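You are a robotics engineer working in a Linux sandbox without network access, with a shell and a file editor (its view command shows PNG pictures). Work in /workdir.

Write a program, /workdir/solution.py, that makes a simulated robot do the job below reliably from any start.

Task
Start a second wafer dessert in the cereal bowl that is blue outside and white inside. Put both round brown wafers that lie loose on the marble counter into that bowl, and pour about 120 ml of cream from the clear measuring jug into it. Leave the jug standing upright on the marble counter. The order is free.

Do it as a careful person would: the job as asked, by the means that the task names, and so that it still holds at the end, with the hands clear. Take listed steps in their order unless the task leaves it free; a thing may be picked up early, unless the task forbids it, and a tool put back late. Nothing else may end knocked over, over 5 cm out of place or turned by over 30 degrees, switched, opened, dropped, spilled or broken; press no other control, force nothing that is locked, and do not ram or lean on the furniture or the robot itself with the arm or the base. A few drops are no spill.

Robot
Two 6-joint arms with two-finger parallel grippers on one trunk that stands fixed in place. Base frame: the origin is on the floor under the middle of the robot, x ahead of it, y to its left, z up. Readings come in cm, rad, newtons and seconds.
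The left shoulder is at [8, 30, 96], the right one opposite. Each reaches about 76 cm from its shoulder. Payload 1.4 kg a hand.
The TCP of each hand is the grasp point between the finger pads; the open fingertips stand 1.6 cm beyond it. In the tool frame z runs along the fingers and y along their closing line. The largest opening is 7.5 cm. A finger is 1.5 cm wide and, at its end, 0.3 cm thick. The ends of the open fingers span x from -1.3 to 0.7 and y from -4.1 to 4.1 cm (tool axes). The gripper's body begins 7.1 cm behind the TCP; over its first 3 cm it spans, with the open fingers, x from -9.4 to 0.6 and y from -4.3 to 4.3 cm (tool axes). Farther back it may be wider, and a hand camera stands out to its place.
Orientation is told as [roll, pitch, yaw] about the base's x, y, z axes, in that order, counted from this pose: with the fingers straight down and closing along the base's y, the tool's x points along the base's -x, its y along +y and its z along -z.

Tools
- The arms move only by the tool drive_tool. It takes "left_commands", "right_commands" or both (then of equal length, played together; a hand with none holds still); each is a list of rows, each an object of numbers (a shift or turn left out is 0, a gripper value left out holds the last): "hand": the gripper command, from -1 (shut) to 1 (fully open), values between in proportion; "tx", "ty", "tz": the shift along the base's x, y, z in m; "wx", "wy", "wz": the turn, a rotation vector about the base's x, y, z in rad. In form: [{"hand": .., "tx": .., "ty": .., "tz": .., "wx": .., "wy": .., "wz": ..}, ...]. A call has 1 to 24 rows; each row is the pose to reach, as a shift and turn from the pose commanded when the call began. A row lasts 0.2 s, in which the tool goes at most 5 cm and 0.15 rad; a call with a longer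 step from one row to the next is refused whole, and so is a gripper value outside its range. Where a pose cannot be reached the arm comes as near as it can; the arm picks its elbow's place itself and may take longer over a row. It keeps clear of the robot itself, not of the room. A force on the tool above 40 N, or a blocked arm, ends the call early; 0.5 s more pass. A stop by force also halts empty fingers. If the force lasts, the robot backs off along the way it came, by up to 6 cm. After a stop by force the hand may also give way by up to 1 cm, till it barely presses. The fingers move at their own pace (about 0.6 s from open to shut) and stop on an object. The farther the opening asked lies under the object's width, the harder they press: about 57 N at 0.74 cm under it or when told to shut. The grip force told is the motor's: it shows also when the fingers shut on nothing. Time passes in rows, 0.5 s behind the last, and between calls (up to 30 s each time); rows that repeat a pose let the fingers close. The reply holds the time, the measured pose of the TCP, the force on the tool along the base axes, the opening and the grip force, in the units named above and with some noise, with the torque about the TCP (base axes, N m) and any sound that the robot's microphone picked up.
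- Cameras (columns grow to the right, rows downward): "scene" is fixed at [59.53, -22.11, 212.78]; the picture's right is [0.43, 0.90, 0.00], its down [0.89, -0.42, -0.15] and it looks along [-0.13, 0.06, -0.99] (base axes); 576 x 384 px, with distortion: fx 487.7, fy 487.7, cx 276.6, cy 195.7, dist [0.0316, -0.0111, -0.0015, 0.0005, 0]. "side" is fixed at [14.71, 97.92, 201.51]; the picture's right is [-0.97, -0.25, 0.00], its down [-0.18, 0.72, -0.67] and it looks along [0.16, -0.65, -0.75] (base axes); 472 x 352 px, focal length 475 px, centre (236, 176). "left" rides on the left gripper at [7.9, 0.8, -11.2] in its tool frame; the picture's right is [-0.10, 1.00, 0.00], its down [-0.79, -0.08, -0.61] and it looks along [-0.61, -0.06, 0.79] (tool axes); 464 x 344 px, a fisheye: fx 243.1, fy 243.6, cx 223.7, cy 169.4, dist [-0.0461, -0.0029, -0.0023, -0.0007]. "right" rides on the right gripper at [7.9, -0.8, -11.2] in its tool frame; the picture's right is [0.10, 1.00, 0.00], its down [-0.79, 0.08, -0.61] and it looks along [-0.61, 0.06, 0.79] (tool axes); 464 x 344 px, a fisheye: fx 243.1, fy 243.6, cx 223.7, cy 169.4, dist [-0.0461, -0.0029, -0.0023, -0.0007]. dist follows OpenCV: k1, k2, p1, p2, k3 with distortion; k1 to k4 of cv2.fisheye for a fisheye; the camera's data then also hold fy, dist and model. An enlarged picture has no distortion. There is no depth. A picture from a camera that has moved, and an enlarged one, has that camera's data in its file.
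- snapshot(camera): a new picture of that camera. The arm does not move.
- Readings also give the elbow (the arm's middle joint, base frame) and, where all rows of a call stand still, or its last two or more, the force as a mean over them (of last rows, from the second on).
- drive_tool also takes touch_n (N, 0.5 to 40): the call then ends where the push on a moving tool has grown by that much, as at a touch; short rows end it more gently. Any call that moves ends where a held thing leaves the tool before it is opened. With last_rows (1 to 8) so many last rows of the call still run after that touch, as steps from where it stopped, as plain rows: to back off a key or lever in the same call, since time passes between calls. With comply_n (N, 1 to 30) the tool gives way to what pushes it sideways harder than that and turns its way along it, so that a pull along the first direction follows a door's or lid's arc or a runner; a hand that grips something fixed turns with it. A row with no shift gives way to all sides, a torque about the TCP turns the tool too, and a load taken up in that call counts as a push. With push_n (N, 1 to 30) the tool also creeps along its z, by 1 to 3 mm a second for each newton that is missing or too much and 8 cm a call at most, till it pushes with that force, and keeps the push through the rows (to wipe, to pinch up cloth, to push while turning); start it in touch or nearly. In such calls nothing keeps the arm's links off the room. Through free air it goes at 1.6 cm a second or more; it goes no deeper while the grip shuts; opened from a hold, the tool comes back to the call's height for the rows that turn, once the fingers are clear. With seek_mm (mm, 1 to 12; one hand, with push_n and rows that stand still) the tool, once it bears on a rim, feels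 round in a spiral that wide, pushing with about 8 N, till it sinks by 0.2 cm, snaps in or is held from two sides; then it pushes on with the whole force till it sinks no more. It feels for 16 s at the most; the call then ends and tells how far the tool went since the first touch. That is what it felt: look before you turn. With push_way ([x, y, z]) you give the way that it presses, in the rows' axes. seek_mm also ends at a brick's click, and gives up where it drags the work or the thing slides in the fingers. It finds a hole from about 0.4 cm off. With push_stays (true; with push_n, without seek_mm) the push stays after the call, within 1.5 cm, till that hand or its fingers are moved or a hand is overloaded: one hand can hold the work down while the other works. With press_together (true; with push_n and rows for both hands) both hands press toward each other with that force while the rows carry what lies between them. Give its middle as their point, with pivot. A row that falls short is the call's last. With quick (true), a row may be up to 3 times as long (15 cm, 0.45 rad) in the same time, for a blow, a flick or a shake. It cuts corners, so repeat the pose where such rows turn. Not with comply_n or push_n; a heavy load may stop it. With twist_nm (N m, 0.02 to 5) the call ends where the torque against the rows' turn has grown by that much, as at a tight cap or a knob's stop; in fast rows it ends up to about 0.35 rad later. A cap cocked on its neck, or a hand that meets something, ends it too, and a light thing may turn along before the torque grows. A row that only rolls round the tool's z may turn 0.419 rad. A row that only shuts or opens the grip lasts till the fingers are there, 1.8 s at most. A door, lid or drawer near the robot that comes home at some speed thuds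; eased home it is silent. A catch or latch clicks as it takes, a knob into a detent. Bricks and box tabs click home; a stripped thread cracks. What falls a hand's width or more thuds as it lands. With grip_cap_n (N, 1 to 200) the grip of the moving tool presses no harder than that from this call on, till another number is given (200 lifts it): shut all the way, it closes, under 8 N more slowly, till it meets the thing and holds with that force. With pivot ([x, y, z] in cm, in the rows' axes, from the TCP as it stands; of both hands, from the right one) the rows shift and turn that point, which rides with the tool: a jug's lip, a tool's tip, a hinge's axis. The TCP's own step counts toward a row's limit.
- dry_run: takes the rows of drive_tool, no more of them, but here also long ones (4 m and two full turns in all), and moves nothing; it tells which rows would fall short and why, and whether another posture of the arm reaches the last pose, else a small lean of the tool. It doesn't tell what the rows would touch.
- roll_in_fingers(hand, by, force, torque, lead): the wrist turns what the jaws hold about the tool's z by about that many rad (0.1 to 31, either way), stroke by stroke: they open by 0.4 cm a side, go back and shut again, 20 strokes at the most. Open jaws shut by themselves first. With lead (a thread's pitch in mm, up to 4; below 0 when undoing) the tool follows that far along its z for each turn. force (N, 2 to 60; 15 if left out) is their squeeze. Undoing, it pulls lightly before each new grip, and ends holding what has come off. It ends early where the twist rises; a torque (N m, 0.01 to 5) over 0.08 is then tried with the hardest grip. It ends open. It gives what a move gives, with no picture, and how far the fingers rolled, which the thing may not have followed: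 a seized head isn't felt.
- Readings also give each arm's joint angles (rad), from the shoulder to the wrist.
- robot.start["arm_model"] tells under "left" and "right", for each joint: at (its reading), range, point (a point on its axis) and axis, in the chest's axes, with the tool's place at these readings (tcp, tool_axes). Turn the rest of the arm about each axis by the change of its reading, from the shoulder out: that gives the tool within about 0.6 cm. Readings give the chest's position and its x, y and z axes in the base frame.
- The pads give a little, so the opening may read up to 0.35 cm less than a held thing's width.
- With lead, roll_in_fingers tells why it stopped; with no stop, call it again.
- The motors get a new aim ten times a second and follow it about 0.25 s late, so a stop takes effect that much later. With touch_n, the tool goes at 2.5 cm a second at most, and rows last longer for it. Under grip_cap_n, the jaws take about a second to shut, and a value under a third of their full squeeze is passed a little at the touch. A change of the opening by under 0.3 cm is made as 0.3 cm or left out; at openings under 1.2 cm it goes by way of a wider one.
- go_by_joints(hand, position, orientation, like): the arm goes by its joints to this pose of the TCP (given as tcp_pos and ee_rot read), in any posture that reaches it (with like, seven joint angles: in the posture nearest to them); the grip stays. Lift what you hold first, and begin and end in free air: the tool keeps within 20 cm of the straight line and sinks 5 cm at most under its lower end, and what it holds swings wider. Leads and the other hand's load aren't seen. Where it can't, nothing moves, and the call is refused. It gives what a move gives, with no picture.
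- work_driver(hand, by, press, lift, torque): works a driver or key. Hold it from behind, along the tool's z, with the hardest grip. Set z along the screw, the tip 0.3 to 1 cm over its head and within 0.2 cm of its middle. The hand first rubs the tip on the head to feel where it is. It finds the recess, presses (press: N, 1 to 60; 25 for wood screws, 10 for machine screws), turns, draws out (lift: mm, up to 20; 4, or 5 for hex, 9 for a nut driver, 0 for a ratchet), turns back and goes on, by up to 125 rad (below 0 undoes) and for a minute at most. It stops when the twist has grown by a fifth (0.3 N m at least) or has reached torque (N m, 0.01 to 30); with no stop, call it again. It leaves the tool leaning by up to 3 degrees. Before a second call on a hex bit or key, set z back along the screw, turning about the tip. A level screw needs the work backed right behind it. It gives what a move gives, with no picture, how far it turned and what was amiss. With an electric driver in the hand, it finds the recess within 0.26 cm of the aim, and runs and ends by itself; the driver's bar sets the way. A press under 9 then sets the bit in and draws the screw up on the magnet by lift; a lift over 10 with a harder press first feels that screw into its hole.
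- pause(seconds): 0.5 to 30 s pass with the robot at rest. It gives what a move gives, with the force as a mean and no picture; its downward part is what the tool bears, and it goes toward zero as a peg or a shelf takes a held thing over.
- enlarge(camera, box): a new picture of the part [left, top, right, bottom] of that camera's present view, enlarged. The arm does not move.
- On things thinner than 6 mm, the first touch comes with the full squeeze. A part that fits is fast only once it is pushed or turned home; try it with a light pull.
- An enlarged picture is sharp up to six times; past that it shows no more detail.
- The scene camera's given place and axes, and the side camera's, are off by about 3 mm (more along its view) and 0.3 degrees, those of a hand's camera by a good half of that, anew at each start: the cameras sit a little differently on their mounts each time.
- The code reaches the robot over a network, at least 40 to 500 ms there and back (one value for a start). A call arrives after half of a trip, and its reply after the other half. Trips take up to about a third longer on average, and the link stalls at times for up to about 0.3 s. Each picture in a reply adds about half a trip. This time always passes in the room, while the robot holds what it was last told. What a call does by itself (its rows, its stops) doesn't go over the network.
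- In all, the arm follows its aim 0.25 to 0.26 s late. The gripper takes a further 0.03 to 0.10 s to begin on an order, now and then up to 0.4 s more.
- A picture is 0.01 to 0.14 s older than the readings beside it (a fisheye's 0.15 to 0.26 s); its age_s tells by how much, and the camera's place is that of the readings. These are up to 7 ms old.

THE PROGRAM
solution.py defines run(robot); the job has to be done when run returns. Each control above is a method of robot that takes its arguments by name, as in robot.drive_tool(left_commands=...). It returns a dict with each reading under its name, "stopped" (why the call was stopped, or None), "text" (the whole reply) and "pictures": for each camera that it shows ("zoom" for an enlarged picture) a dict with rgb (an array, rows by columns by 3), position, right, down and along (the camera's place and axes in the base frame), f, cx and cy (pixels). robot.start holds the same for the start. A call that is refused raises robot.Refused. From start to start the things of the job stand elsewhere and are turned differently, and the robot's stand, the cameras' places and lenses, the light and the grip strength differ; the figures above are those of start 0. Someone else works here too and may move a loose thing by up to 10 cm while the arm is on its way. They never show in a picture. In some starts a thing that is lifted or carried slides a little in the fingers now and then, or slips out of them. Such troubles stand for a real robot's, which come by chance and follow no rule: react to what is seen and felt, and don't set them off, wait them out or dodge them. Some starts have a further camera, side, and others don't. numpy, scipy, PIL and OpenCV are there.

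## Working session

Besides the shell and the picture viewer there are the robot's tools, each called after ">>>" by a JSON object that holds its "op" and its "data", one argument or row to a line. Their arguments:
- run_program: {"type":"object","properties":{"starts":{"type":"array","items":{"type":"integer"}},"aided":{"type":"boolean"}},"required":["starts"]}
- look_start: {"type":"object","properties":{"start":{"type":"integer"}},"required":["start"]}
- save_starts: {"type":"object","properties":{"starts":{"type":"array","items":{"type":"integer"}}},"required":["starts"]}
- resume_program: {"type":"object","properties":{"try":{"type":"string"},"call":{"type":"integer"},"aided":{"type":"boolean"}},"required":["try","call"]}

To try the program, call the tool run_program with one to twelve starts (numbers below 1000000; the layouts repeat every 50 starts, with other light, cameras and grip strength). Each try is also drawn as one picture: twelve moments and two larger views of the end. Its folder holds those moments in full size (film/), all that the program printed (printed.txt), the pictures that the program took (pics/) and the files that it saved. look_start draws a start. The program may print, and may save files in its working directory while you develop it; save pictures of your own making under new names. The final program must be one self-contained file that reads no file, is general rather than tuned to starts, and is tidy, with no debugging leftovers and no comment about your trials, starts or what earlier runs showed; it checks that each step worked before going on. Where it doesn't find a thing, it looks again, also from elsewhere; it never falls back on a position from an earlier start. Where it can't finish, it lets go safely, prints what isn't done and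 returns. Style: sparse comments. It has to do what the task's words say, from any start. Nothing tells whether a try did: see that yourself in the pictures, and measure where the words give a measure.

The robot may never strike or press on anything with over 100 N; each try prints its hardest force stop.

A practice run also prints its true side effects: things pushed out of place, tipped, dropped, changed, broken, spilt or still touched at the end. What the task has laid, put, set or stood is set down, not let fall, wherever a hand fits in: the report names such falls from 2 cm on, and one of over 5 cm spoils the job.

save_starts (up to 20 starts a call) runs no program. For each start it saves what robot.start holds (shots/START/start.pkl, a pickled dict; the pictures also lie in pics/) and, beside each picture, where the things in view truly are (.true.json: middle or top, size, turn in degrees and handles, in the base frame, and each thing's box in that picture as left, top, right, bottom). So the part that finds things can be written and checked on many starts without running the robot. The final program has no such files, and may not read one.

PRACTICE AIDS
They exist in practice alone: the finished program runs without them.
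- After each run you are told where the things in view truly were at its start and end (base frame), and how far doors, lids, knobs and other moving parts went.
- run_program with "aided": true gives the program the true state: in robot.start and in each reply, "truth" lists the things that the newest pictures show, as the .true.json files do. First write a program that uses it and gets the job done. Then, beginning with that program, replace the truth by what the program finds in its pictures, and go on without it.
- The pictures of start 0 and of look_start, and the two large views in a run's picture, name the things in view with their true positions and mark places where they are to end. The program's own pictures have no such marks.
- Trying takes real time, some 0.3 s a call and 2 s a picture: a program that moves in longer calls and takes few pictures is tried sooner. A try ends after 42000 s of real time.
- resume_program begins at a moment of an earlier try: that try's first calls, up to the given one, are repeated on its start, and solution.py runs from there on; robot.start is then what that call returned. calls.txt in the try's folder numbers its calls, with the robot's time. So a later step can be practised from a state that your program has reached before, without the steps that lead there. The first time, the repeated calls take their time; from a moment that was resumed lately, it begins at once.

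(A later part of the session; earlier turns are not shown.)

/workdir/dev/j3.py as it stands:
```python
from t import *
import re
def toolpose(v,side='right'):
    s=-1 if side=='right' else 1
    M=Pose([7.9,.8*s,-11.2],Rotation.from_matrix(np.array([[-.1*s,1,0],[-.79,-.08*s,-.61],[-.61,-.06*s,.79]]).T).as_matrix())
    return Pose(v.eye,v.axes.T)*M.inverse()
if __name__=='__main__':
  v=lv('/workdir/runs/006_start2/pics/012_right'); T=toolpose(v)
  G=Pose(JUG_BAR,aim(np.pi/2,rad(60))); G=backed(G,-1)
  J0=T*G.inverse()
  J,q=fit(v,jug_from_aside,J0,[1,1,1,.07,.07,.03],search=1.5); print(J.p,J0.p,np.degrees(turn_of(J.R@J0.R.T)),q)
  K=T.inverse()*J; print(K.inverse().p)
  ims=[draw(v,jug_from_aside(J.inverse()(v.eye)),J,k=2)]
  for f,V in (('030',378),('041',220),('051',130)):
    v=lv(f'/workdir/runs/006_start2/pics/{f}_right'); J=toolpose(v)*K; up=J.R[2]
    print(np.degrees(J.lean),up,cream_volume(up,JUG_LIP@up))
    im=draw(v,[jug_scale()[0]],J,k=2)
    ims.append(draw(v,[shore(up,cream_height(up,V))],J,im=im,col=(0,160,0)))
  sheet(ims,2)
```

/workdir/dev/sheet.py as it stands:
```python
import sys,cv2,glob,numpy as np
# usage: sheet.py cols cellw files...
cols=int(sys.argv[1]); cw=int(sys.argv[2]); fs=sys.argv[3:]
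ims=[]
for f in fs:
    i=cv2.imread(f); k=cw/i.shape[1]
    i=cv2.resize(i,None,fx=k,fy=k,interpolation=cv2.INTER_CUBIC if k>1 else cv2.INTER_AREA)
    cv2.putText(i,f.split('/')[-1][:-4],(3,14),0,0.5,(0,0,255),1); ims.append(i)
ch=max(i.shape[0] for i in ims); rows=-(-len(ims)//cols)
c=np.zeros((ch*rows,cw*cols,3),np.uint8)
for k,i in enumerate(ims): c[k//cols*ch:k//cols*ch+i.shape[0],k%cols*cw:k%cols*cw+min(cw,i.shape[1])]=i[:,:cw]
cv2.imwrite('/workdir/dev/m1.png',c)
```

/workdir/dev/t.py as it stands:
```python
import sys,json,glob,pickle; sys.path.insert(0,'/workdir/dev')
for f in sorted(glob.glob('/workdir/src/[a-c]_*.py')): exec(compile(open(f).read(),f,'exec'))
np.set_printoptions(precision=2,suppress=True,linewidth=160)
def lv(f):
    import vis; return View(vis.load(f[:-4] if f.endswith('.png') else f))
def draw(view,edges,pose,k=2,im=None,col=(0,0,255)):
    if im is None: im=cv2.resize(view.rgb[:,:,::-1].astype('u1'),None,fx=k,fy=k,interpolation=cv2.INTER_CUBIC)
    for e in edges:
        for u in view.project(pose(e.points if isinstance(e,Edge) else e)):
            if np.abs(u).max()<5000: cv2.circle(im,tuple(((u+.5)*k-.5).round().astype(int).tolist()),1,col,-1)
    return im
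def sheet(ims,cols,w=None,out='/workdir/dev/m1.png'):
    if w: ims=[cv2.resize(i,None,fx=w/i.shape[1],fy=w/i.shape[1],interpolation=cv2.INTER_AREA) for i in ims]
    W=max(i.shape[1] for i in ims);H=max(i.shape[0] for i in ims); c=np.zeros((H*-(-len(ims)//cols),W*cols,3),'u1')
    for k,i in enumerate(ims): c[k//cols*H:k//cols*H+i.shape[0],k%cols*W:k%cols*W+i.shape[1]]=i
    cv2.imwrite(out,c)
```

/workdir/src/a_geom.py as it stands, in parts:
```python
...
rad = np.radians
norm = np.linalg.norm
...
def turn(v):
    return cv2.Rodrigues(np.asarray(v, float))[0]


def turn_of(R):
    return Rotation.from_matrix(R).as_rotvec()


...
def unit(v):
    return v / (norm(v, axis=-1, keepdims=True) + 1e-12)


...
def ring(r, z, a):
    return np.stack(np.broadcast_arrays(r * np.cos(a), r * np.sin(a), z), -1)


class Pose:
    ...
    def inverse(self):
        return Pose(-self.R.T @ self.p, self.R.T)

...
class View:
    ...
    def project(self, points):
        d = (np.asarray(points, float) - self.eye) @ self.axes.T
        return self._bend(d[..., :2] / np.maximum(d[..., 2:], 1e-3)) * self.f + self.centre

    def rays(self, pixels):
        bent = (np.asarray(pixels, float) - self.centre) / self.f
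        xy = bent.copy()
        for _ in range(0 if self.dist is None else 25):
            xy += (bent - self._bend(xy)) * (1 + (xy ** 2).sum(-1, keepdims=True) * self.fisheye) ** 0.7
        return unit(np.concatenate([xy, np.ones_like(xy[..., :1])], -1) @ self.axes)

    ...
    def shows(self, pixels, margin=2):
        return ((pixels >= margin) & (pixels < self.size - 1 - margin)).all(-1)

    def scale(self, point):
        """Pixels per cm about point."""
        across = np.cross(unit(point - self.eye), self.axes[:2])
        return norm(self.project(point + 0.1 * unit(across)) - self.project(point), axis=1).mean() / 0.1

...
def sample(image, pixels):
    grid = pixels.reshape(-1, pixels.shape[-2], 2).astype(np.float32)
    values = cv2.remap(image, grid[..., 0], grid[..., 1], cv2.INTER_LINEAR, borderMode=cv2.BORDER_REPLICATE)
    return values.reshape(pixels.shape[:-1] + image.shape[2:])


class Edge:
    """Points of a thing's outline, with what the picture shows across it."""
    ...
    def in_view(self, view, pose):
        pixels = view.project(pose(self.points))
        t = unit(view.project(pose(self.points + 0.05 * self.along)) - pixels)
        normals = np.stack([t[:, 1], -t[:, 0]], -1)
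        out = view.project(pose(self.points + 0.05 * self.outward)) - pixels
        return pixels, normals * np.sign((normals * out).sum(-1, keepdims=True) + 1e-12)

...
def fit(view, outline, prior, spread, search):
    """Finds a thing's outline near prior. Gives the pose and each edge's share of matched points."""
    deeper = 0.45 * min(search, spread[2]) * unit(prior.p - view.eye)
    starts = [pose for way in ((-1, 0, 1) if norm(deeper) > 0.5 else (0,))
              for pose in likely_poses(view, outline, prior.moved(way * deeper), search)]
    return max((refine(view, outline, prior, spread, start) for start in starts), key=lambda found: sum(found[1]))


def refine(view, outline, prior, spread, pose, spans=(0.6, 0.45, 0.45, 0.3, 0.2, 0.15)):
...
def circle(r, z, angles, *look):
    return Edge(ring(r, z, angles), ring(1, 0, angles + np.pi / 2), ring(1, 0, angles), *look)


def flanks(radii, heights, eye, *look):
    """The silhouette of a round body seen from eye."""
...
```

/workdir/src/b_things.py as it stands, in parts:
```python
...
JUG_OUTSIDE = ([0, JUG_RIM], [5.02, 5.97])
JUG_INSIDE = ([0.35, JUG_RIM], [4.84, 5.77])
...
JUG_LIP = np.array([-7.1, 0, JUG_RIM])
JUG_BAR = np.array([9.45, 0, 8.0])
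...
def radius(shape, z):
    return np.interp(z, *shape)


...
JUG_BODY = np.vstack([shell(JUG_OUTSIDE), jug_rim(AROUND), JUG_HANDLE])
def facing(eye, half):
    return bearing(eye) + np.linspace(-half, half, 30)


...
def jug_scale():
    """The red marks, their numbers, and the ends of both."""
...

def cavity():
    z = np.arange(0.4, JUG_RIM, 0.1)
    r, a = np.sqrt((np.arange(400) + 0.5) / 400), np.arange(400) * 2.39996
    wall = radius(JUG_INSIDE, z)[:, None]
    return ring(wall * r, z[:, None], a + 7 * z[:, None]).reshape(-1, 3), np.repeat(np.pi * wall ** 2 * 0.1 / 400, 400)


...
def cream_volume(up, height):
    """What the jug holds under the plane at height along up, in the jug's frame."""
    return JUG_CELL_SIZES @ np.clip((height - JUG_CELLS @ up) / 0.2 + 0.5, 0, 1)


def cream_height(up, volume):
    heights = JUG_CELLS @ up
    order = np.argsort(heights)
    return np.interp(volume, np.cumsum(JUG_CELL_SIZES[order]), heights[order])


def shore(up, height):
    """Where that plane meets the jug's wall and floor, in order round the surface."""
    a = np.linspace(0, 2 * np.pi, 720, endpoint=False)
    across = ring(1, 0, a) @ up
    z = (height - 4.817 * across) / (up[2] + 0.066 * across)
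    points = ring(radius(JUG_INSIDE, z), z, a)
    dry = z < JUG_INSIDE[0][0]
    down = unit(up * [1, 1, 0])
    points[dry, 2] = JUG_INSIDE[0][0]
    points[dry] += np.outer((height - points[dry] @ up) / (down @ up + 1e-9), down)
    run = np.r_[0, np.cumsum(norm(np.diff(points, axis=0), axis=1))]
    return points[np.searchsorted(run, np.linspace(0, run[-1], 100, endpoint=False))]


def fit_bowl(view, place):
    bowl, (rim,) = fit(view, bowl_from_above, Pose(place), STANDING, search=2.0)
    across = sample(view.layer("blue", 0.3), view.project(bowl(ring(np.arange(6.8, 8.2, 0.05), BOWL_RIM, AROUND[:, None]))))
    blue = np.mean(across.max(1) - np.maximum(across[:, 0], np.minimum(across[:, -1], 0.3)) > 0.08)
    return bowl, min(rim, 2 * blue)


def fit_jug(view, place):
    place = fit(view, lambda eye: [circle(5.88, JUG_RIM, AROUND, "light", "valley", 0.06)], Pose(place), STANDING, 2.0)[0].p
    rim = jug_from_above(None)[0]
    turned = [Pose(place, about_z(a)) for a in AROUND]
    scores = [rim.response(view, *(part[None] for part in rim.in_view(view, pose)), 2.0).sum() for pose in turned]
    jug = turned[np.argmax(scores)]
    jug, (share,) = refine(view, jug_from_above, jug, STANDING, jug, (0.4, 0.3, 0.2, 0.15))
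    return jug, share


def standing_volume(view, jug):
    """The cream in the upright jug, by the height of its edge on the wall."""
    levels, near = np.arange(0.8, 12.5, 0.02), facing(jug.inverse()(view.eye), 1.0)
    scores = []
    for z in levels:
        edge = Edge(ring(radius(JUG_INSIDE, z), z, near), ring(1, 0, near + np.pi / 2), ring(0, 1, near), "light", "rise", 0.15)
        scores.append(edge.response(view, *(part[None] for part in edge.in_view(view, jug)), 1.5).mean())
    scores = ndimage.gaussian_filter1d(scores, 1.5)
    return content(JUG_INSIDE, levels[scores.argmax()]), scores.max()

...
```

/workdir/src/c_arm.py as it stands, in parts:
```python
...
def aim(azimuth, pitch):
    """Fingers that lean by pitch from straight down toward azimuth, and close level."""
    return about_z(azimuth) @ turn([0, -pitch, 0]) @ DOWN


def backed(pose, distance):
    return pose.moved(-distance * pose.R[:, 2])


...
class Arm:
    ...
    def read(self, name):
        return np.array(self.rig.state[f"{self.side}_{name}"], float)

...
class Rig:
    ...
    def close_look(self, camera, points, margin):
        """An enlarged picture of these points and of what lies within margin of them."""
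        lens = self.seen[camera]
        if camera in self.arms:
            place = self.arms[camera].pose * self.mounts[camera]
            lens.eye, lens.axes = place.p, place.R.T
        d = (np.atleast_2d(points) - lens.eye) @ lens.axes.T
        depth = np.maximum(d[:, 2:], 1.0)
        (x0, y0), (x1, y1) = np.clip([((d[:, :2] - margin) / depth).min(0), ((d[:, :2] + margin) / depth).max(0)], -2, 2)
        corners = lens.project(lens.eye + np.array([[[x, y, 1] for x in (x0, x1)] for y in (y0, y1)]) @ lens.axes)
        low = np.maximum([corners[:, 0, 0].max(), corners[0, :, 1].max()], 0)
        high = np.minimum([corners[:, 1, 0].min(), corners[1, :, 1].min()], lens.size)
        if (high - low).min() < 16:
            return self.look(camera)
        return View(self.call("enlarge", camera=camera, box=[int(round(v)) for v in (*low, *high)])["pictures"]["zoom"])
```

```bash
cd /workdir; cut -c1-200 runs/013_start6/printed.txt | sed '/ tilt 5[0-9].* K /q' | head -170
```

```text
#1 t2       TRUE vanilla wafer [55.40 25.60 90.40] yaw -29.00 tilt 0
#1 t2       TRUE vanilla wafer [50.70 4.80 90.40] yaw -114.00 tilt 0
#1 t2       TRUE cereal bowl [69.30 9.80 93.40] yaw 87.00 tilt 0
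#1 t2       TRUE measuring jug [59.60 -9.80 97.20] yaw 77.00 tilt 0
#6 t9 locate fit_bowl [69.43  9.88 90.  ] 2.18 1.00
#7 t9 locate fit_jug [ 59.41 -11.19  90.  ] 76.84 0.97
#7 t9 wafers [[50.5  5.  90. ] [55.5 26.  90. ]]
#7 t9 plan [[4.46 left -50.00 25.00] [-inf right 20.00 35.00]]
#9 t17 sight wafer_outline [50.51  4.84 89.93] [ 0.01 -0.16 -0.07] [-1.07  2.55 -0.  ] [1. 1.]
#11 t19 sight wafer_outline [50.49  4.77 90.05] [-0.01 -0.07  0.12] [-0.73 -0.7   0.  ] [1. 1.]
#15 t24 down [-0.04 -0.28  0.08] [-0.25 -0.39 -0.11]
#16 t24 sight wafer_outline [50.49  4.84 90.14] [ 0.    0.07 -0.  ] [ 0.41 -0.24 -0.  ] [1. 1.]
#16 t24 miss -0.23 0.25
#17 t27       TRUE vanilla wafer [50.40 4.60 90.40] yaw -114.00 tilt 0
#17 t27 shut 2.63 5.5
#18 t29       TRUE vanilla wafer [49.60 5.00 93.00] yaw -114.00 tilt 1
#18 t29 lifted 2.63 [-0.69  0.39  2.64]
#19 t29 release [ 1.55 -0.41  0.  ] [ 0.71 -0.19  3.06] 55.00
#20 t33       TRUE vanilla wafer [67.10 10.10 100.10] yaw -75.00 tilt 30
#21 t33       TRUE vanilla wafer [55.40 25.60 90.40] yaw -29.00 tilt 0
#21 t33 sight bowl_from_aside [69.09 10.17 89.82] [-0.34  0.28 -0.18] [1.13 0.33 0.  ] [0.9 1.  1. ]
#22 t35       TRUE vanilla wafer [67.20 10.50 98.70] yaw -75.00 tilt 29
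#23 t35 sight bowl_from_aside [69.01 10.01 89.82] [-0.08 -0.16  0.01] [-0.04  0.01  0.  ] [0.87 0.97 0.95]
#24 t37       TRUE vanilla wafer [69.70 9.60 92.70] yaw -74.00 tilt 28
#25 t38       TRUE vanilla wafer [70.40 9.40 93.50] yaw -75.00 tilt 29
#26 t40       TRUE vanilla wafer [70.50 9.40 91.20] yaw -71.00 tilt 1
#27 t41       TRUE vanilla wafer [55.40 25.60 90.40] yaw -29.00 tilt 0
#27 t41 low [ 0.22 -0.07 -0.49] 2.63
#31 t50 wafers [[55.5 26.  90. ]]
#31 t50 plan [[3.42 left 0.00 20.00] [-inf right -90.00 10.00]]
#33 t57 sight wafer_outline [54.97 25.49 90.15] [-0.53 -0.51  0.15] [ 3.2   2.34 -0.  ] [1. 1.]
#36 t60 sight wafer_outline [54.99 25.41 90.18] [ 0.02 -0.08  0.03] [ 0.28 -0.2  -0.  ] [1. 1.]
#38 t63 down [ 0.04 -0.01 -0.16] [ 0.07 -0.05  0.28]
#39 t63 sight wafer_outline [55.16 25.39 90.02] [ 0.17 -0.03  0.  ] [-0.27 -1.27 -0.  ] [1. 1.]
#39 t63 miss 0.09 -0.01
#40 t67       TRUE vanilla wafer [55.50 25.20 90.40] yaw -27.00 tilt 0
#40 t67 shut 2.66 6.2
#41 t68       TRUE vanilla wafer [54.50 25.40 92.10] yaw -27.00 tilt 2
#41 t68 lifted 2.66 [-0.83 -0.07  1.53]
#42 t68 release [ 1.55 -0.41  0.  ] [ 0.71 -0.19  3.26] 55.00
#43 t73       TRUE vanilla wafer [67.70 10.20 100.80] yaw -47.00 tilt 38
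#43 t73       TRUE vanilla wafer [70.30 9.50 91.20] yaw -71.00 tilt 0
#44 t73 sight bowl_from_aside [68.83 10.2  89.83] [-0.6   0.31 -0.17] [ 1.15  0.31 -0.  ] [0.93 1.   1.  ]
#45 t74       TRUE vanilla wafer [67.10 10.50 98.20] yaw -47.00 tilt 35
#48 t76 sight bowl_from_aside [68.76  9.9  90.01] [-0.07 -0.3   0.18] [-0.17 -0.19 -0.  ] [0.83 0.93 0.87]
#49 t79       TRUE vanilla wafer [70.00 9.50 95.50] yaw -47.00 tilt 37
#50 t80       TRUE vanilla wafer [70.40 9.40 94.30] yaw -47.00 tilt 37
#51 t81       TRUE vanilla wafer [70.40 9.40 92.40] yaw -44.00 tilt 25
#51 t81       TRUE vanilla wafer [70.30 9.50 91.20] yaw -71.00 tilt 0
#51 t81 low [ 0.16  0.03 -0.  ] 2.66
#52 t83       TRUE vanilla wafer [72.40 8.40 91.80] yaw 178.00 tilt 142
#55 t90 wafers []
#55 t90 pour plans [[5.65 left 60.00 -163.16 0.00] [6.56 left 60.00 176.84 0.00] [5.58 left 65.00 176.84 0.00] [-inf right 20.00 -43.16 0.00] [-inf right 20.00 -43.16 0.00] [-inf right 20.00 -33.16 0.
#55 t90 strokes [[-inf left [ 4.1   4.1  13.22] 15.00 91.12] [5.50 right [ 4.1   4.1  13.22] 60.00 119.70] [-inf left [ 4.1   4.1  13.22] 15.00 62.39] [2.23 right [ 0.    5.8  13.22] 60.00 -9.83]]
#57 t98 sight jug_from_above [ 59.47 -11.15  91.18] [0.05 0.03 1.18] [ 2.94 -0.22 -0.  ] [0.64]
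#63 t107       TRUE measuring jug [59.90 -10.10 97.30] yaw 77.00 tilt 0
#63 t107 rim 0.74 23.6
#64 t109       TRUE measuring jug [59.10 -10.90 97.40] yaw 102.00 tilt 2
#64 t109 stroke [ 0.13 -0.64 -0.12] [-1.21 -0.04 -2.09] [[0.16 0.5  1.46] [0.02 0.   0.03]]
#65 t111       TRUE measuring jug [58.90 -10.70 97.60] yaw 118.00 tilt 3
#65 t111 stroke [ 0.24 -0.29 -0.23] [-1.42 -0.05 -0.38] [[-0.08  0.79  1.69] [0.04 0.01 0.04]]
#67 t114       TRUE measuring jug [58.60 -10.50 97.20] yaw 118.00 tilt 0
#71 t120 locate fit_jug [ 59.36 -11.8   90.  ] 117.62 0.97
#71 t120 wafers []
#71 t120 pour plans [[5.93 left 60.00 -162.38 0.00] [6.84 left 60.00 177.62 0.00] [5.86 left 65.00 177.62 0.00] [-inf right 20.00 -132.38 0.00] [-inf right 20.00 -132.38 0.00] [-inf right 20.00 -122.3
#71 t120 strokes [[-inf left [ 4.1   4.1  13.22] 15.00 132.62] [10.48 right [-2.9   5.02 13.22] 51.00 177.62] [-inf left [ 4.1   4.1  13.22] 15.00 103.33] [1.29 right [ 4.1   4.1  13.22] 60.00 31.90]]
#73 t128 sight jug_from_above [ 59.08 -10.55  91.84] [-0.28  1.25  1.84] [ 1.2 -2.4 -0. ] [0.43]
#74 t130       TRUE measuring jug [59.40 -10.30 97.20] yaw 119.00 tilt 0
#78 t136       TRUE measuring jug [58.30 -9.90 97.30] yaw 130.00 tilt 0
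#78 t136 rim 0.55 26.9
#79 t138       TRUE measuring jug [57.60 -10.50 97.20] yaw 160.00 tilt 0
#79 t138 stroke [0.2  0.2  0.23] [ 0.69 -0.33 -0.45] [[-0.56 -0.57  0.83] [-0.03  0.04  0.01]]
#80 t141       TRUE measuring jug [55.70 -11.60 97.30] yaw -168.00 tilt 0
#80 t141 stroke [-0.99  0.3  -0.04] [-0.52  1.4   1.11] [[ 0.43 -0.87  0.87] [-0.02  0.02 -0.01]]
#86 t149 locate fit_jug [ 57.25 -11.37  90.  ] -167.53 0.96
#86 t149 wafers []
#86 t149 pour plans [[7.98 left 60.00 -167.53 0.00] [8.76 left 60.00 -167.53 0.00] [7.78 left 65.00 -167.53 0.00] [-inf right 20.00 -127.53 0.00] [-inf right 20.00 -127.53 0.00] [-inf right 20.00 -117
#88 t157 sight jug_from_aside [ 57.12 -11.17  89.79] [-0.13  0.2  -0.21] [ 1.33  0.58 -1.36] [1.   1.   1.   0.37 0.5  0.8 ]
#91 t160 sight jug_from_aside [ 57.19 -11.13  89.84] [0.07 0.04 0.05] [ 0.18 -0.38 -1.02] [1.   1.   1.   1.   0.69 0.6 ]
#94 t164       TRUE measuring jug [55.70 -11.90 97.20] yaw -165.00 tilt 0
#95 t166 bar 0.96 53.0 offset [-0.04  0.03 -0.21]
#97 t166 held [9.22 0.35 7.86] [0.75 0.75 0.75 0.93 0.44 0.45] volume 384.45 0.25
#98 t168       TRUE measuring jug [55.80 -11.90 97.50] yaw -165.00 tilt 2
#98 t168 lift [-0.1   0.07  0.23] [0.44 0.57 0.15] 0.96 [[ 0.09 -0.4   2.43] [-0.01  0.   -0.  ]]
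#99 t169       TRUE measuring jug [55.50 -11.80 97.70] yaw -164.00 tilt 4
#99 t169 lift [-0.23  0.13  0.72] [1.44 2.28 0.44] 0.96 [[ 0.32 -0.53  3.71] [-0.03 -0.04 -0.01]]
#100 t171 lift [-0.27  0.2   0.88] [1.62 2.79 0.48] 0.96 [[ 0.59 -0.73  5.33] [-0.06 -0.09 -0.02]]
#101 t172 lift [-0.21  0.22  1.01] [1.51 2.72 0.46] 0.96 [[ 0.8  -0.95  6.82] [-0.09 -0.13 -0.03]]
#102 t173 lift [-0.35  0.1   1.11] [1.2  2.84 0.1 ] 0.96 [[ 1.15 -1.05  8.21] [-0.11 -0.18 -0.03]]
#102 t173 onset 53.41 58.77
#103 t176       TRUE measuring jug [57.40 -10.20 98.40] yaw -150.00 tilt 3
#103 t176 way [ 0.02 -0.17 -0.95] 0.96 [[ 1.13 -0.88  9.16] [-0.11 -0.19 -0.01]]
#104 t180       TRUE measuring jug [59.40 -7.40 100.70] yaw -130.00 tilt 3
#104 t180 way [-0.1  -0.13  1.12] 0.96 [[ 1.22 -0.75  8.04] [-0.09 -0.16  0.01]]
#105 t182       TRUE measuring jug [60.70 -6.10 100.10] yaw -120.00 tilt 3
#105 t182 way [ 0.09 -0.31  0.58] 0.96 [[ 1.13 -0.43  7.46] [-0.07 -0.14  0.01]]
#106 t184       TRUE measuring jug [60.70 -5.50 99.20] yaw -119.00 tilt 11
#106 t184 way [ 0.05 -0.28 -1.37] 0.96 [[ 1.09 -0.16  8.83] [-0.09 -0.15  0.  ]]
#107 t186       TRUE measuring jug [61.60 -4.20 100.30] yaw -118.00 tilt 23
#107 t186 way [ 0.3  -0.18 -0.94] 0.96 [[0.79 0.02 9.77] [-0.09 -0.17 -0.  ]]
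#108 t188       TRUE measuring jug [62.80 -2.70 103.20] yaw -119.00 tilt 35
#108 t188 way [ 0.47 -0.04  0.65] 0.96 [[0.32 0.06 9.12] [-0.08 -0.17 -0.  ]]
#109 t190       TRUE measuring jug [62.50 -2.80 102.80] yaw -118.00 tilt 45
#109 t190 way [ 0.26 -0.17  0.31] 0.96 [[0.06 0.23 8.81] [-0.08 -0.16 -0.01]]
#110 t191       TRUE measuring jug [62.40 -2.60 102.40] yaw -118.00 tilt 48
#110 t191 way [ 0.18  0.05 -0.02] 0.96 [[-0.13  0.18  8.83] [-0.08 -0.17 -0.01]]
#112 t191 tilt 45.41 45.74 [-1.29 -2.61 11.58] K [9.22 0.35 7.86] [-1.41 1.52 0.98]
#115 t193 tilt 46.91 47.04 [-1.32 -2.57 11.23] K [9.22 0.35 7.86] [-1.41 1.52 0.98]
#116 t195       TRUE measuring jug [62.40 -2.60 102.50] yaw -118.00 tilt 51
#118 t195 tilt 48.41 48.53 [-1.33 -2.57 11.05] K [9.22 0.35 7.86] [-1.41 1.52 0.98]
#121 t197 tilt 49.91 50.16 [-1.36 -2.54 10.95] K [9.22 0.35 7.86] [-1.41 1.52 0.98]
#122 t199       TRUE measuring jug [62.50 -2.40 103.00] yaw -119.00 tilt 54
#124 t199 tilt 51.41 51.55 [-1.26 -2.57 10.93] K [9.22 0.35 7.86] [-1.41 1.52 0.98]
```

View /workdir/runs/013_start6/film.png

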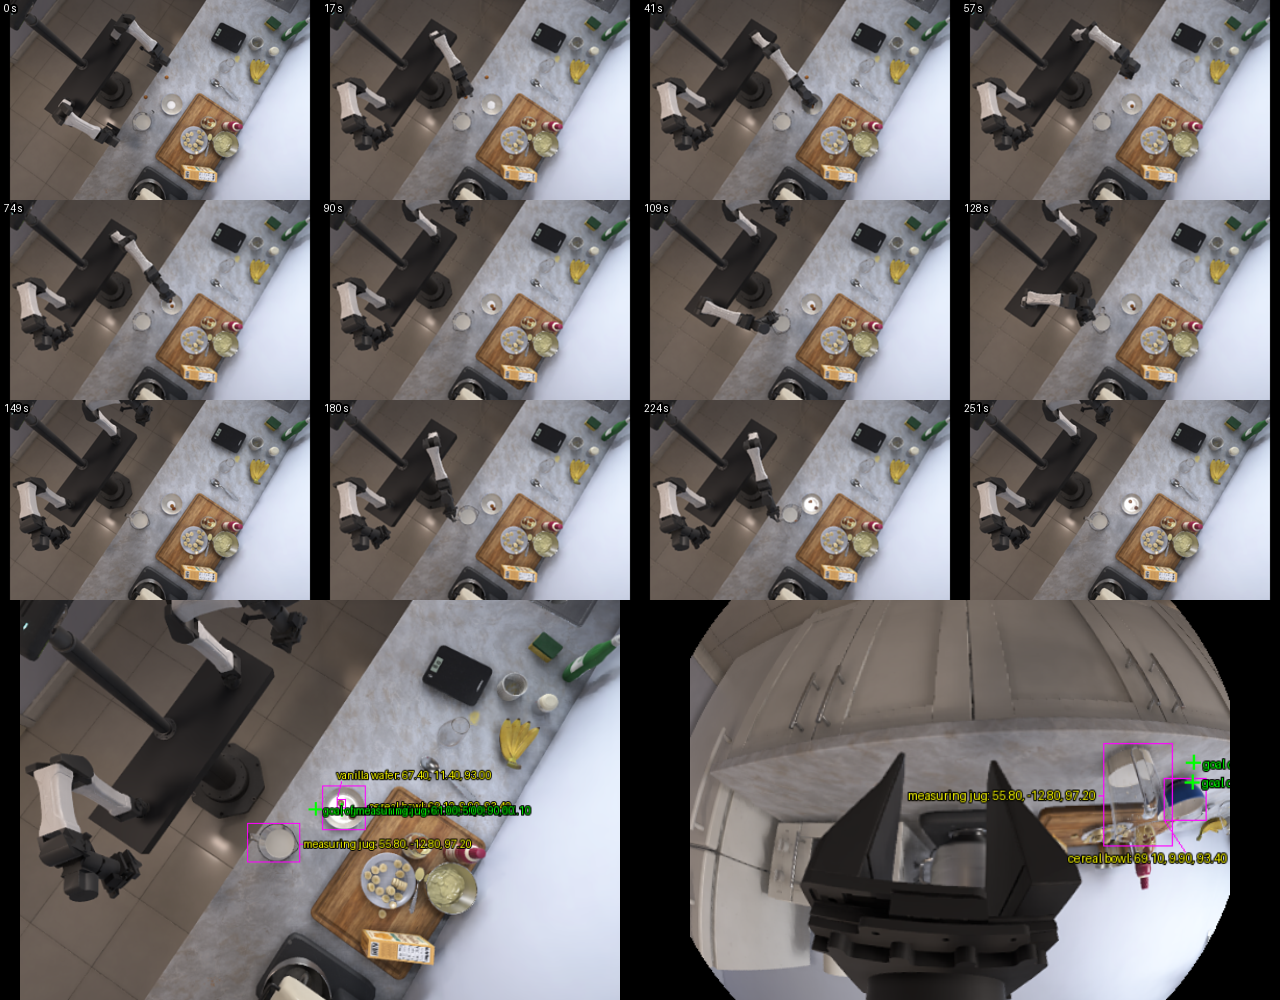

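```bash
cd /workdir/runs/013_start0/pics; ls *.png | tr '\n' ' '; cd ..; grep -n -E "enlarge|snapshot" calls.txt | cut -d: -f2 | tr '\n' ';'
```

```text
000_left.png 000_right.png 000_scene.png 000_side.png 006_scene.png 007_zoom.png 008_zoom.png 011_zoom.png 014_zoom.png 019_zoom.png 025_zoom.png 029_zoom.png 031_zoom.png 035_zoom.png 045_scene.png 048_zoom.png 051_zoom.png 055_zoom.png 058_zoom.png 062_zoom.png 065_zoom.png 067_zoom.png 076_scene.png 079_zoom.png 083_right.png 093_scene.png 094_zoom.png 096_zoom.png 100_zoom.png 106_right.png 107_zoom.png 124_zoom.png 125_zoom.png 128_zoom.png 129_zoom.png 131_zoom.png 132_zoom.png 134_zoom.png 135_zoom.png 137_zoom.png 138_zoom.png 140_zoom.png 141_zoom.png 144_zoom.png 145_zoom.png 147_zoom.png 148_zoom.png 150_zoom.png 151_zoom.png 153_zoom.png 154_zoom.png 156_zoom.png 157_zoom.png 159_zoom.png 160_zoom.png 163_zoom.png 164_zoom.png 179_right.png 180_zoom.png 185_zoom.png 5 7.9 s snapshot;6 8.8 s enlarge;7 9.5 s enlarge;9 16.5 s enlarge;12 19.3 s enlarge;16 23.1 s enlarge;21 27.7 s enlarge;24 33.1 s enlarge;26 36.9 s enlarge;29 39.6 s enlarge;37 53.7 s snapshot;39 60.6 s enlarge;42 63.4 s enlarge;45 66.2 s enlarge;48 69.1 s enlarge;51 73.9 s enlarge;53 78.1 s enlarge;55 79.6 s enlarge;62 92.7 s snapshot;64 98.5 s enlarge;68 102.5 s snapshot;76 117.1 s snapshot;77 118.3 s enlarge;79 123.0 s enlarge;82 125.8 s enlarge;87 131.7 s snapshot;88 131.8 s enlarge;103 156.1 s enlarge;104 156.3 s enlarge;106 157.8 s enlarge;107 158.0 s enlarge;109 159.4 s enlarge;110 159.6 s enlarge;112 161.1 s enlarge;113 161.3 s enlarge;115 162.7 s enlarge;116 162.9 s enlarge;118 164.6 s enlarge;119 164.8 s enlarge;121 166.2 s enlarge;122 166.4 s enlarge;124 167.8 s enlarge;125 168.0 s enlarge;127 169.4 s enlarge;128 169.6 s enlarge;130 171.0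 s enlarge;131 171.2 s enlarge;133 172.6 s enlarge;134 172.8 s enlarge;136 174.3 s enlarge;137 174.5 s enlarge;139 175.9 s enlarge;140 176.1 s enlarge;153 200.3 s snapshot;154 200.6 s enlarge;158 209.6 s enlarge;
```

```bash
cd /workdir/runs/013_start0/pics; python3 /workdir/dev/sheet.py 4 464 096_zoom.png 100_zoom.png 106_right.png 107_zoom.png 124_zoom.png 140_zoom.png 153_zoom.png 163_zoom.png 141_zoom.png 154_zoom.png 185_zoom.png 180_zoom.png
```

```text
(no output)
```

View /workdir/dev/m1.png

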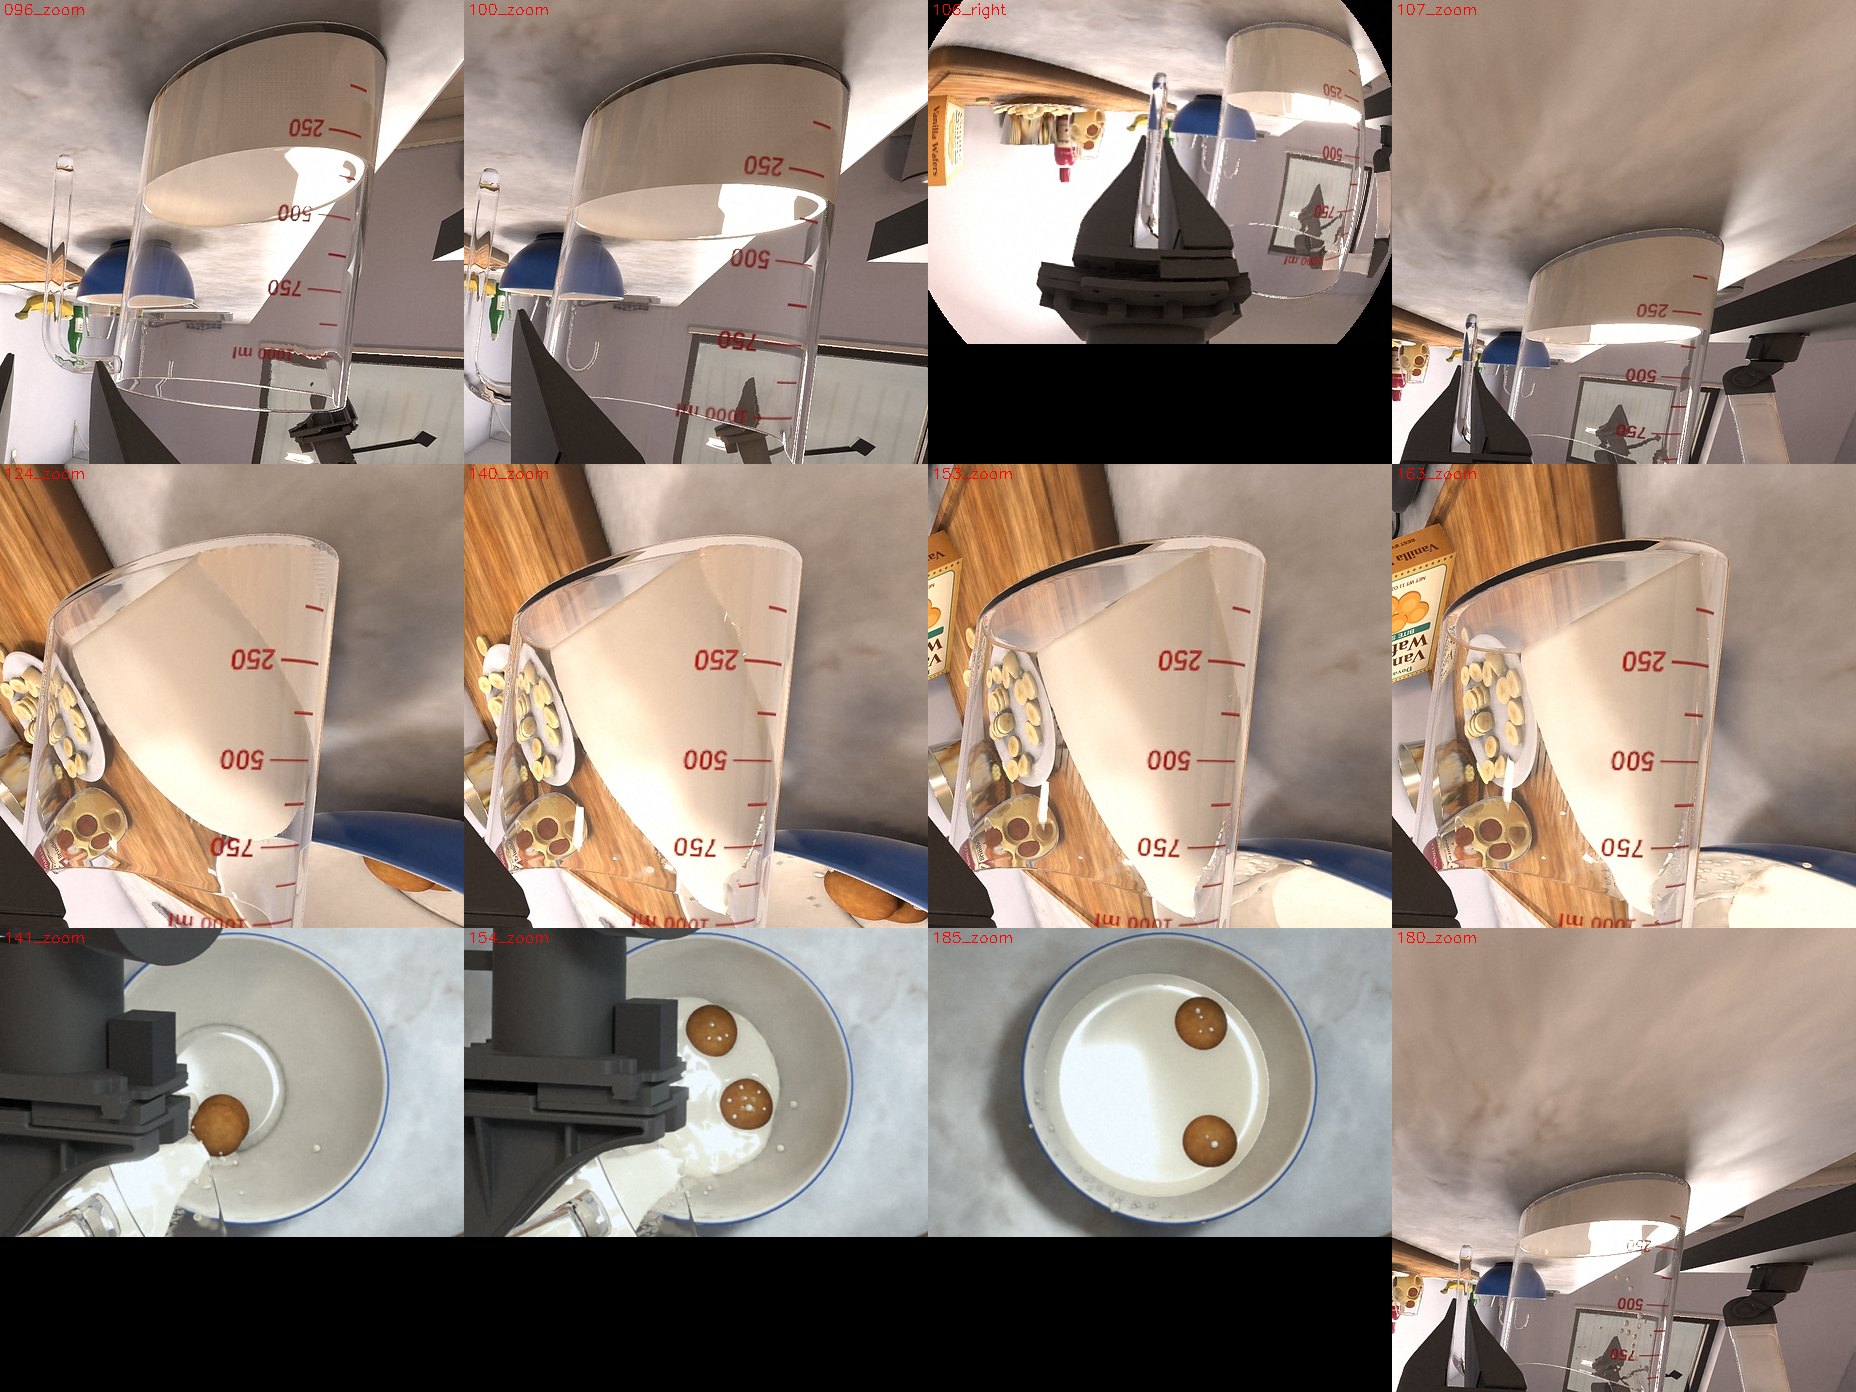

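```bash
cd /workdir; python3 - <<'E'
import sys; sys.path.insert(0,'dev')
from t import *
l=lv('runs/013_start0/pics/106_right.png')
for r,fs in (('013_start0',('079','096','100','107','124','163','180','031')),):
  for f in fs:
    v=lv(f'runs/{r}/pics/{f}_zoom.png'); lo,hi=(-v.centre/v.f),(v.size-v.centre)/v.f
    print(f,v.size,v.f,lo,hi, l.project(l.eye+np.array([[hi[0],lo[1],1],[lo[0],hi[1],1]])@l.axes).ravel())
from j3 import toolpose
T=toolpose(l); G=backed(Pose(JUG_BAR+[0,0,.6],aim(np.pi/2,rad(62))),-1); J=T*G.inverse()
JL=JUG_BODY[(JUG_BODY[:,2]<11)&(JUG_BODY[:,0]<6)]
d=(J(JL)-l.eye)@l.axes.T; print(((d[:,:2]-1)/d[:,2:]).min(0),((d[:,:2]+1)/d[:,2:]).max(0))
for px in ([440,10],[430,20],[420,25],[445,20],[450,5]):
    d=l.rays(np.array(px,float))@l.axes.T; print(px,d[:2]/d[2],np.degrees(np.arccos(d[2])))
E
```

```text
079 [464 464] [398.7 398.7] [-0.19 -0.82] [0.98 0.34] [385.06  32.9  180.25 248.02]
096 [464 464] [357.8 357.8] [-0.14 -1.13] [1.16 0.16] [390.68   5.14 190.04 208.21]
100 [464 464] [366.9 366.9] [-0.02 -0.97] [1.25 0.3 ] [406.52  26.85 219.14 239.16]
107 [464 464] [182.2 182.2] [-0.4  -2.14] [2.15 0.4 ] [419.15 -26.27 136.33 257.43]
124 [464 464] [313. 313.] [ 0.16 -1.09] [1.64 0.39] [431.94  30.79 259.5  259.42]
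163 [464 464] [313. 313.] [ 0.16 -1.09] [1.64 0.39] [431.94  30.79 259.5  259.42]
180 [464 464] [184.7 184.7] [-0.37 -2.14] [2.15 0.37] [419.15 -26.27 142.51 251.24]
031 [464 464] [300. 300.] [-0.81 -1.3 ] [0.74 0.24] [335.58 -28.34  64.41 217.6 ]
[ 0.19 -1.1 ] [1.75 0.51]
[440, 10] [ 2.1  -1.55] 69.01897211061065
[430, 20] [ 1.7  -1.23] 64.47135454033538
[420, 25] [ 1.46 -1.07] 61.10587807420135
[445, 20] [ 2.1  -1.42] 68.45766553360102
[450, 5] [ 2.64 -1.91] 72.95355813372097
```

```bash
cd /workdir; python3 - <<'E'
s=open('src/c_arm.py').read()
s=s.replace('''        (x0, y0), (x1, y1) = np.clip([((d[:, :2] - margin) / depth).min(0), ((d[:, :2] + margin) / depth).max(0)], -2, 2)
''','''        window = np.clip([((d[:, :2] - margin) / depth).min(0), ((d[:, :2] + margin) / depth).max(0)], -2, 2)
        widest = np.abs(window).max(0)
        widest *= min(1, 1.95 / norm(widest))
        (x0, y0), (x1, y1) = np.clip(window, -widest, widest)
''')
open('src/c_arm.py','w').write(s)
s=open('src/b_things.py').read()
a=s.index('def shore('); b=s.index('def fit_bowl')
new='''def shore(up, height):
    """Points where that plane meets the jug's wall and floor, and how they move as it rises."""
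    a = np.linspace(0, 2 * np.pi, 1440, endpoint=False)
    rising = ring(0.066, 1, a)
    points = ring(4.817, 0, a)
    points += rising * ((height - points @ up) / (rising @ up))[:, None]
    dry = points[:, 2] < JUG_INSIDE[0][0]
    points[dry] = ring(JUG_INSIDE[1][0], JUG_INSIDE[0][0], a[dry])
    rising[dry] = up * [1, 1, 0]
    rising /= (rising @ up)[:, None]
    points += rising * (height - points @ up)[:, None]
    run = np.r_[0, np.cumsum(norm(np.diff(points, axis=0), axis=1))]
    even = np.searchsorted(run, np.linspace(0, run[-1], 150, endpoint=False))
    return points[even], rising[even]


def gauge(view, jug, up, height, span, lean):
    """The cream's surface near the given one, as up and height in the jug's frame, and how well it shows."""
    for _ in range(3):
        points, rising = shore(up, height)
        along = unit(np.roll(points, 1, 0) - np.roll(points, -1, 0))
        low = points[:, 2] < 8.5
        edge = Edge(points[low], along[low], rising[low], "colour", "change", 0.08)
        middle = edge.points.mean(0)
        rises = np.linspace(-1, 1, 121) * (span + 7 * lean)
        pixels = view.project(jug(edge.points[:, None] + rises[:, None] * edge.outward[:, None]))
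        normals = edge.in_view(view, jug)[1][:, None]
        response = edge.response(view, pixels, normals, max(1.2, 0.12 * span * view.scale(jug(middle))))
        response -= ndimage.uniform_filter1d(response, 41, axis=1)
        side = unit(np.cross(up, [0, 1, 0]))
        grid = np.linspace(-lean, lean, 13)
        leans = (grid[:, None, None] * side + grid[:, None] * np.cross(up, side)).reshape(-1, 3)
        lifts = np.linspace(-span, span, 41)
        at = (lifts[:, None, None] - leans @ (edge.points - middle).T) / rises[-1] * 60 + 60
        score = sample(response, np.stack(np.broadcast_arrays(at, np.arange(len(edge.points))), -1)).mean(-1)
        i, j = np.unravel_index(ndimage.gaussian_filter1d(score, 0.7, axis=0).argmax(), score.shape)
        middle, up = middle + lifts[i] * up, unit(up + leans[j])
        height, span, lean = middle @ up, max(span / 3, 0.15), lean / 3
    return up, height, score[i, j]


'''
s=s[:a]+new+s[b:]
s=s.replace('''def cavity():''','''def jug_in_hand(eye):
    z = np.linspace(0.5, 9.5, 16)
    return jug_scale() + [circle(5.0, 0.03, facing(eye, 1.1), "colour", "change", 0.1),
                          flanks(radius(JUG_OUTSIDE, z), z, eye, "colour", "change", 0.1)]


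def cavity():''')
open('src/b_things.py','w').write(s)
E
cat > dev/g1.py <<'E'
from t import *
from j3 import toolpose
import re,time
def pics(run):
    fs=sorted(f for f in glob.glob(f'/workdir/runs/{run}/pics/*.png') if '/000_' not in f)
    cs=[int(l.split()[0]) for l in open(f'/workdir/runs/{run}/calls.txt') if 'enlarge' in l or 'snapshot' in l]
    return dict(zip(cs,fs))
if __name__=='__main__':
  run,side=sys.argv[1:3]
  P=pics(run); txt=open(f'/workdir/runs/{run}/printed.txt').read()
  ims=[];K=None; off=np.eye(3); V=float(re.search(r'volume (\S+)',txt)[1])
  for m in re.finditer(r'#(\d+) t\d+ tilt (\S+) (\S+) .* K \[(.*)\] \[(.*)\]',txt):
    n=int(m[1]); v=lv(P[n-1]); T=toolpose(v,side)
    K0=Pose(np.array(m[4].split(),float),turn(np.array(m[5].split(),float))).inverse()
    t0=time.time()
    J,sh=fit(v,jug_in_hand,T*K0,[1,1,1,.05,.05,.05],1.2) if K is None else refine(v,jug_in_hand,T*K,[.3,.3,.3,.02,.02,.02],T*K,(.3,.2,.15))
    K1=T.inverse()*J
    if K is None: K=K1
    up0=off@J.R[2]
    up,h,q=gauge(v,J,up0,cream_height(up0,V),.7,.13 if not ims else .03); V=cream_volume(up,h)
    off=turn(np.cross(J.R[2],up))
    tr=re.findall(r'TRUE measuring jug .* tilt (\d+)',txt[:m.start()])[-1]
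    wz=re.findall(r'TRUE vanilla wafer \[\S+ \S+ (\S+)\]',txt[:m.start()])[-1]
    print(n,m[3],K1.inverse().p,np.degrees(turn_of(K1.R.T@K.R)),np.array(sh),'tilt %.1f (true %s) side %.1f V %.0f q %.2f head %.2f'%(np.degrees(np.arccos(up[2])),tr,np.degrees(up[1]),V,q,h-JUG_LIP@up),wz,round(time.time()-t0,2))
    im=draw(v,jug_in_hand(J.inverse()(v.eye)),J,k=2,col=(255,0,0)); ims.append(draw(v,[shore(up,h)[0]],J,im=im,col=(0,160,0)))
  sheet([ims[i] for i in (0,4,6,8,10,-1)],3,620)
E
python3 dev/g1.py 013_start0 right
```

```text
104 48.08 [ 9.52 -1.41  8.29] [ 0. -0.  0.] [1.   0.75 1.   1.   0.97] tilt 52.7 (true 54) side -2.2 V 279 q 0.05 head -1.02 91.20 0.15
107 49.35 [ 9.52 -1.43  8.27] [ 0.07  0.13 -0.07] [1.   0.75 1.   1.   0.97] tilt 52.4 (true 54) side -3.1 V 275 q 0.02 head -1.10 91.20 0.06
110 50.68 [ 9.53 -1.45  8.27] [ 0.08  0.15 -0.13] [1.   0.75 1.   1.   1.  ] tilt 55.4 (true 56) side -1.7 V 277 q 0.03 head -0.51 91.20 0.05
113 52.16 [ 9.54 -1.45  8.26] [ 0.05  0.14 -0.12] [1.   0.75 1.   1.   1.  ] tilt 58.2 (true 58) side -3.2 V 262 q 0.02 head -0.14 91.20 0.05
116 53.81 [ 9.54 -1.44  8.27] [ 0.01  0.07 -0.03] [1.   0.75 1.   1.   1.  ] tilt 59.3 (true 59) side -2.5 V 283 q 0.04 head 0.26 91.20 0.06
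119 55.44 [ 9.54 -1.46  8.27] [ 0.    0.06 -0.08] [1.   0.75 1.   1.   1.  ] tilt 59.8 (true 61) side -1.9 V 284 q 0.03 head 0.36 91.20 0.05
122 56.84 [ 9.55 -1.47  8.28] [-0.05 -0.04 -0.09] [1.   0.75 1.   1.   1.  ] tilt 60.8 (true 61) side -0.4 V 261 q 0.03 head 0.35 91.20 0.05
125 58.25 [ 9.55 -1.47  8.29] [-0.08 -0.12 -0.07] [1.   0.75 1.   1.   1.  ] tilt 63.1 (true 64) side -1.4 V 242 q 0.03 head 0.59 91.90 0.05
128 59.80 [ 9.55 -1.47  8.29] [-0.09 -0.17 -0.07] [1.   0.75 1.   1.   1.  ] tilt 64.1 (true 64) side -1.4 V 220 q 0.03 head 0.56 92.10 0.05
131 60.86 [ 9.56 -1.49  8.29] [-0.12 -0.2  -0.1 ] [1.   0.75 1.   1.   0.97] tilt 66.1 (true 66) side -0.2 V 195 q 0.02 head 0.68 92.30 0.06
134 62.31 [ 9.56 -1.49  8.27] [-0.19 -0.2  -0.04] [1.   0.75 1.   1.   1.  ] tilt 67.8 (true 68) side -0.4 V 174 q 0.02 head 0.78 92.60 0.05
137 63.62 [ 9.56 -1.49  8.3 ] [-0.29 -0.4   0.02] [1.   0.75 1.   1.   1.  ] tilt 68.4 (true 69) side 1.6 V 155 q 0.02 head 0.70 92.80 0.06
140 65.04 [ 9.56 -1.47  8.29] [-0.35 -0.39  0.13] [1.   0.75 1.   1.   1.  ] tilt 69.6 (true 71) side 0.7 V 142 q 0.02 head 0.77 93.10 0.05
```

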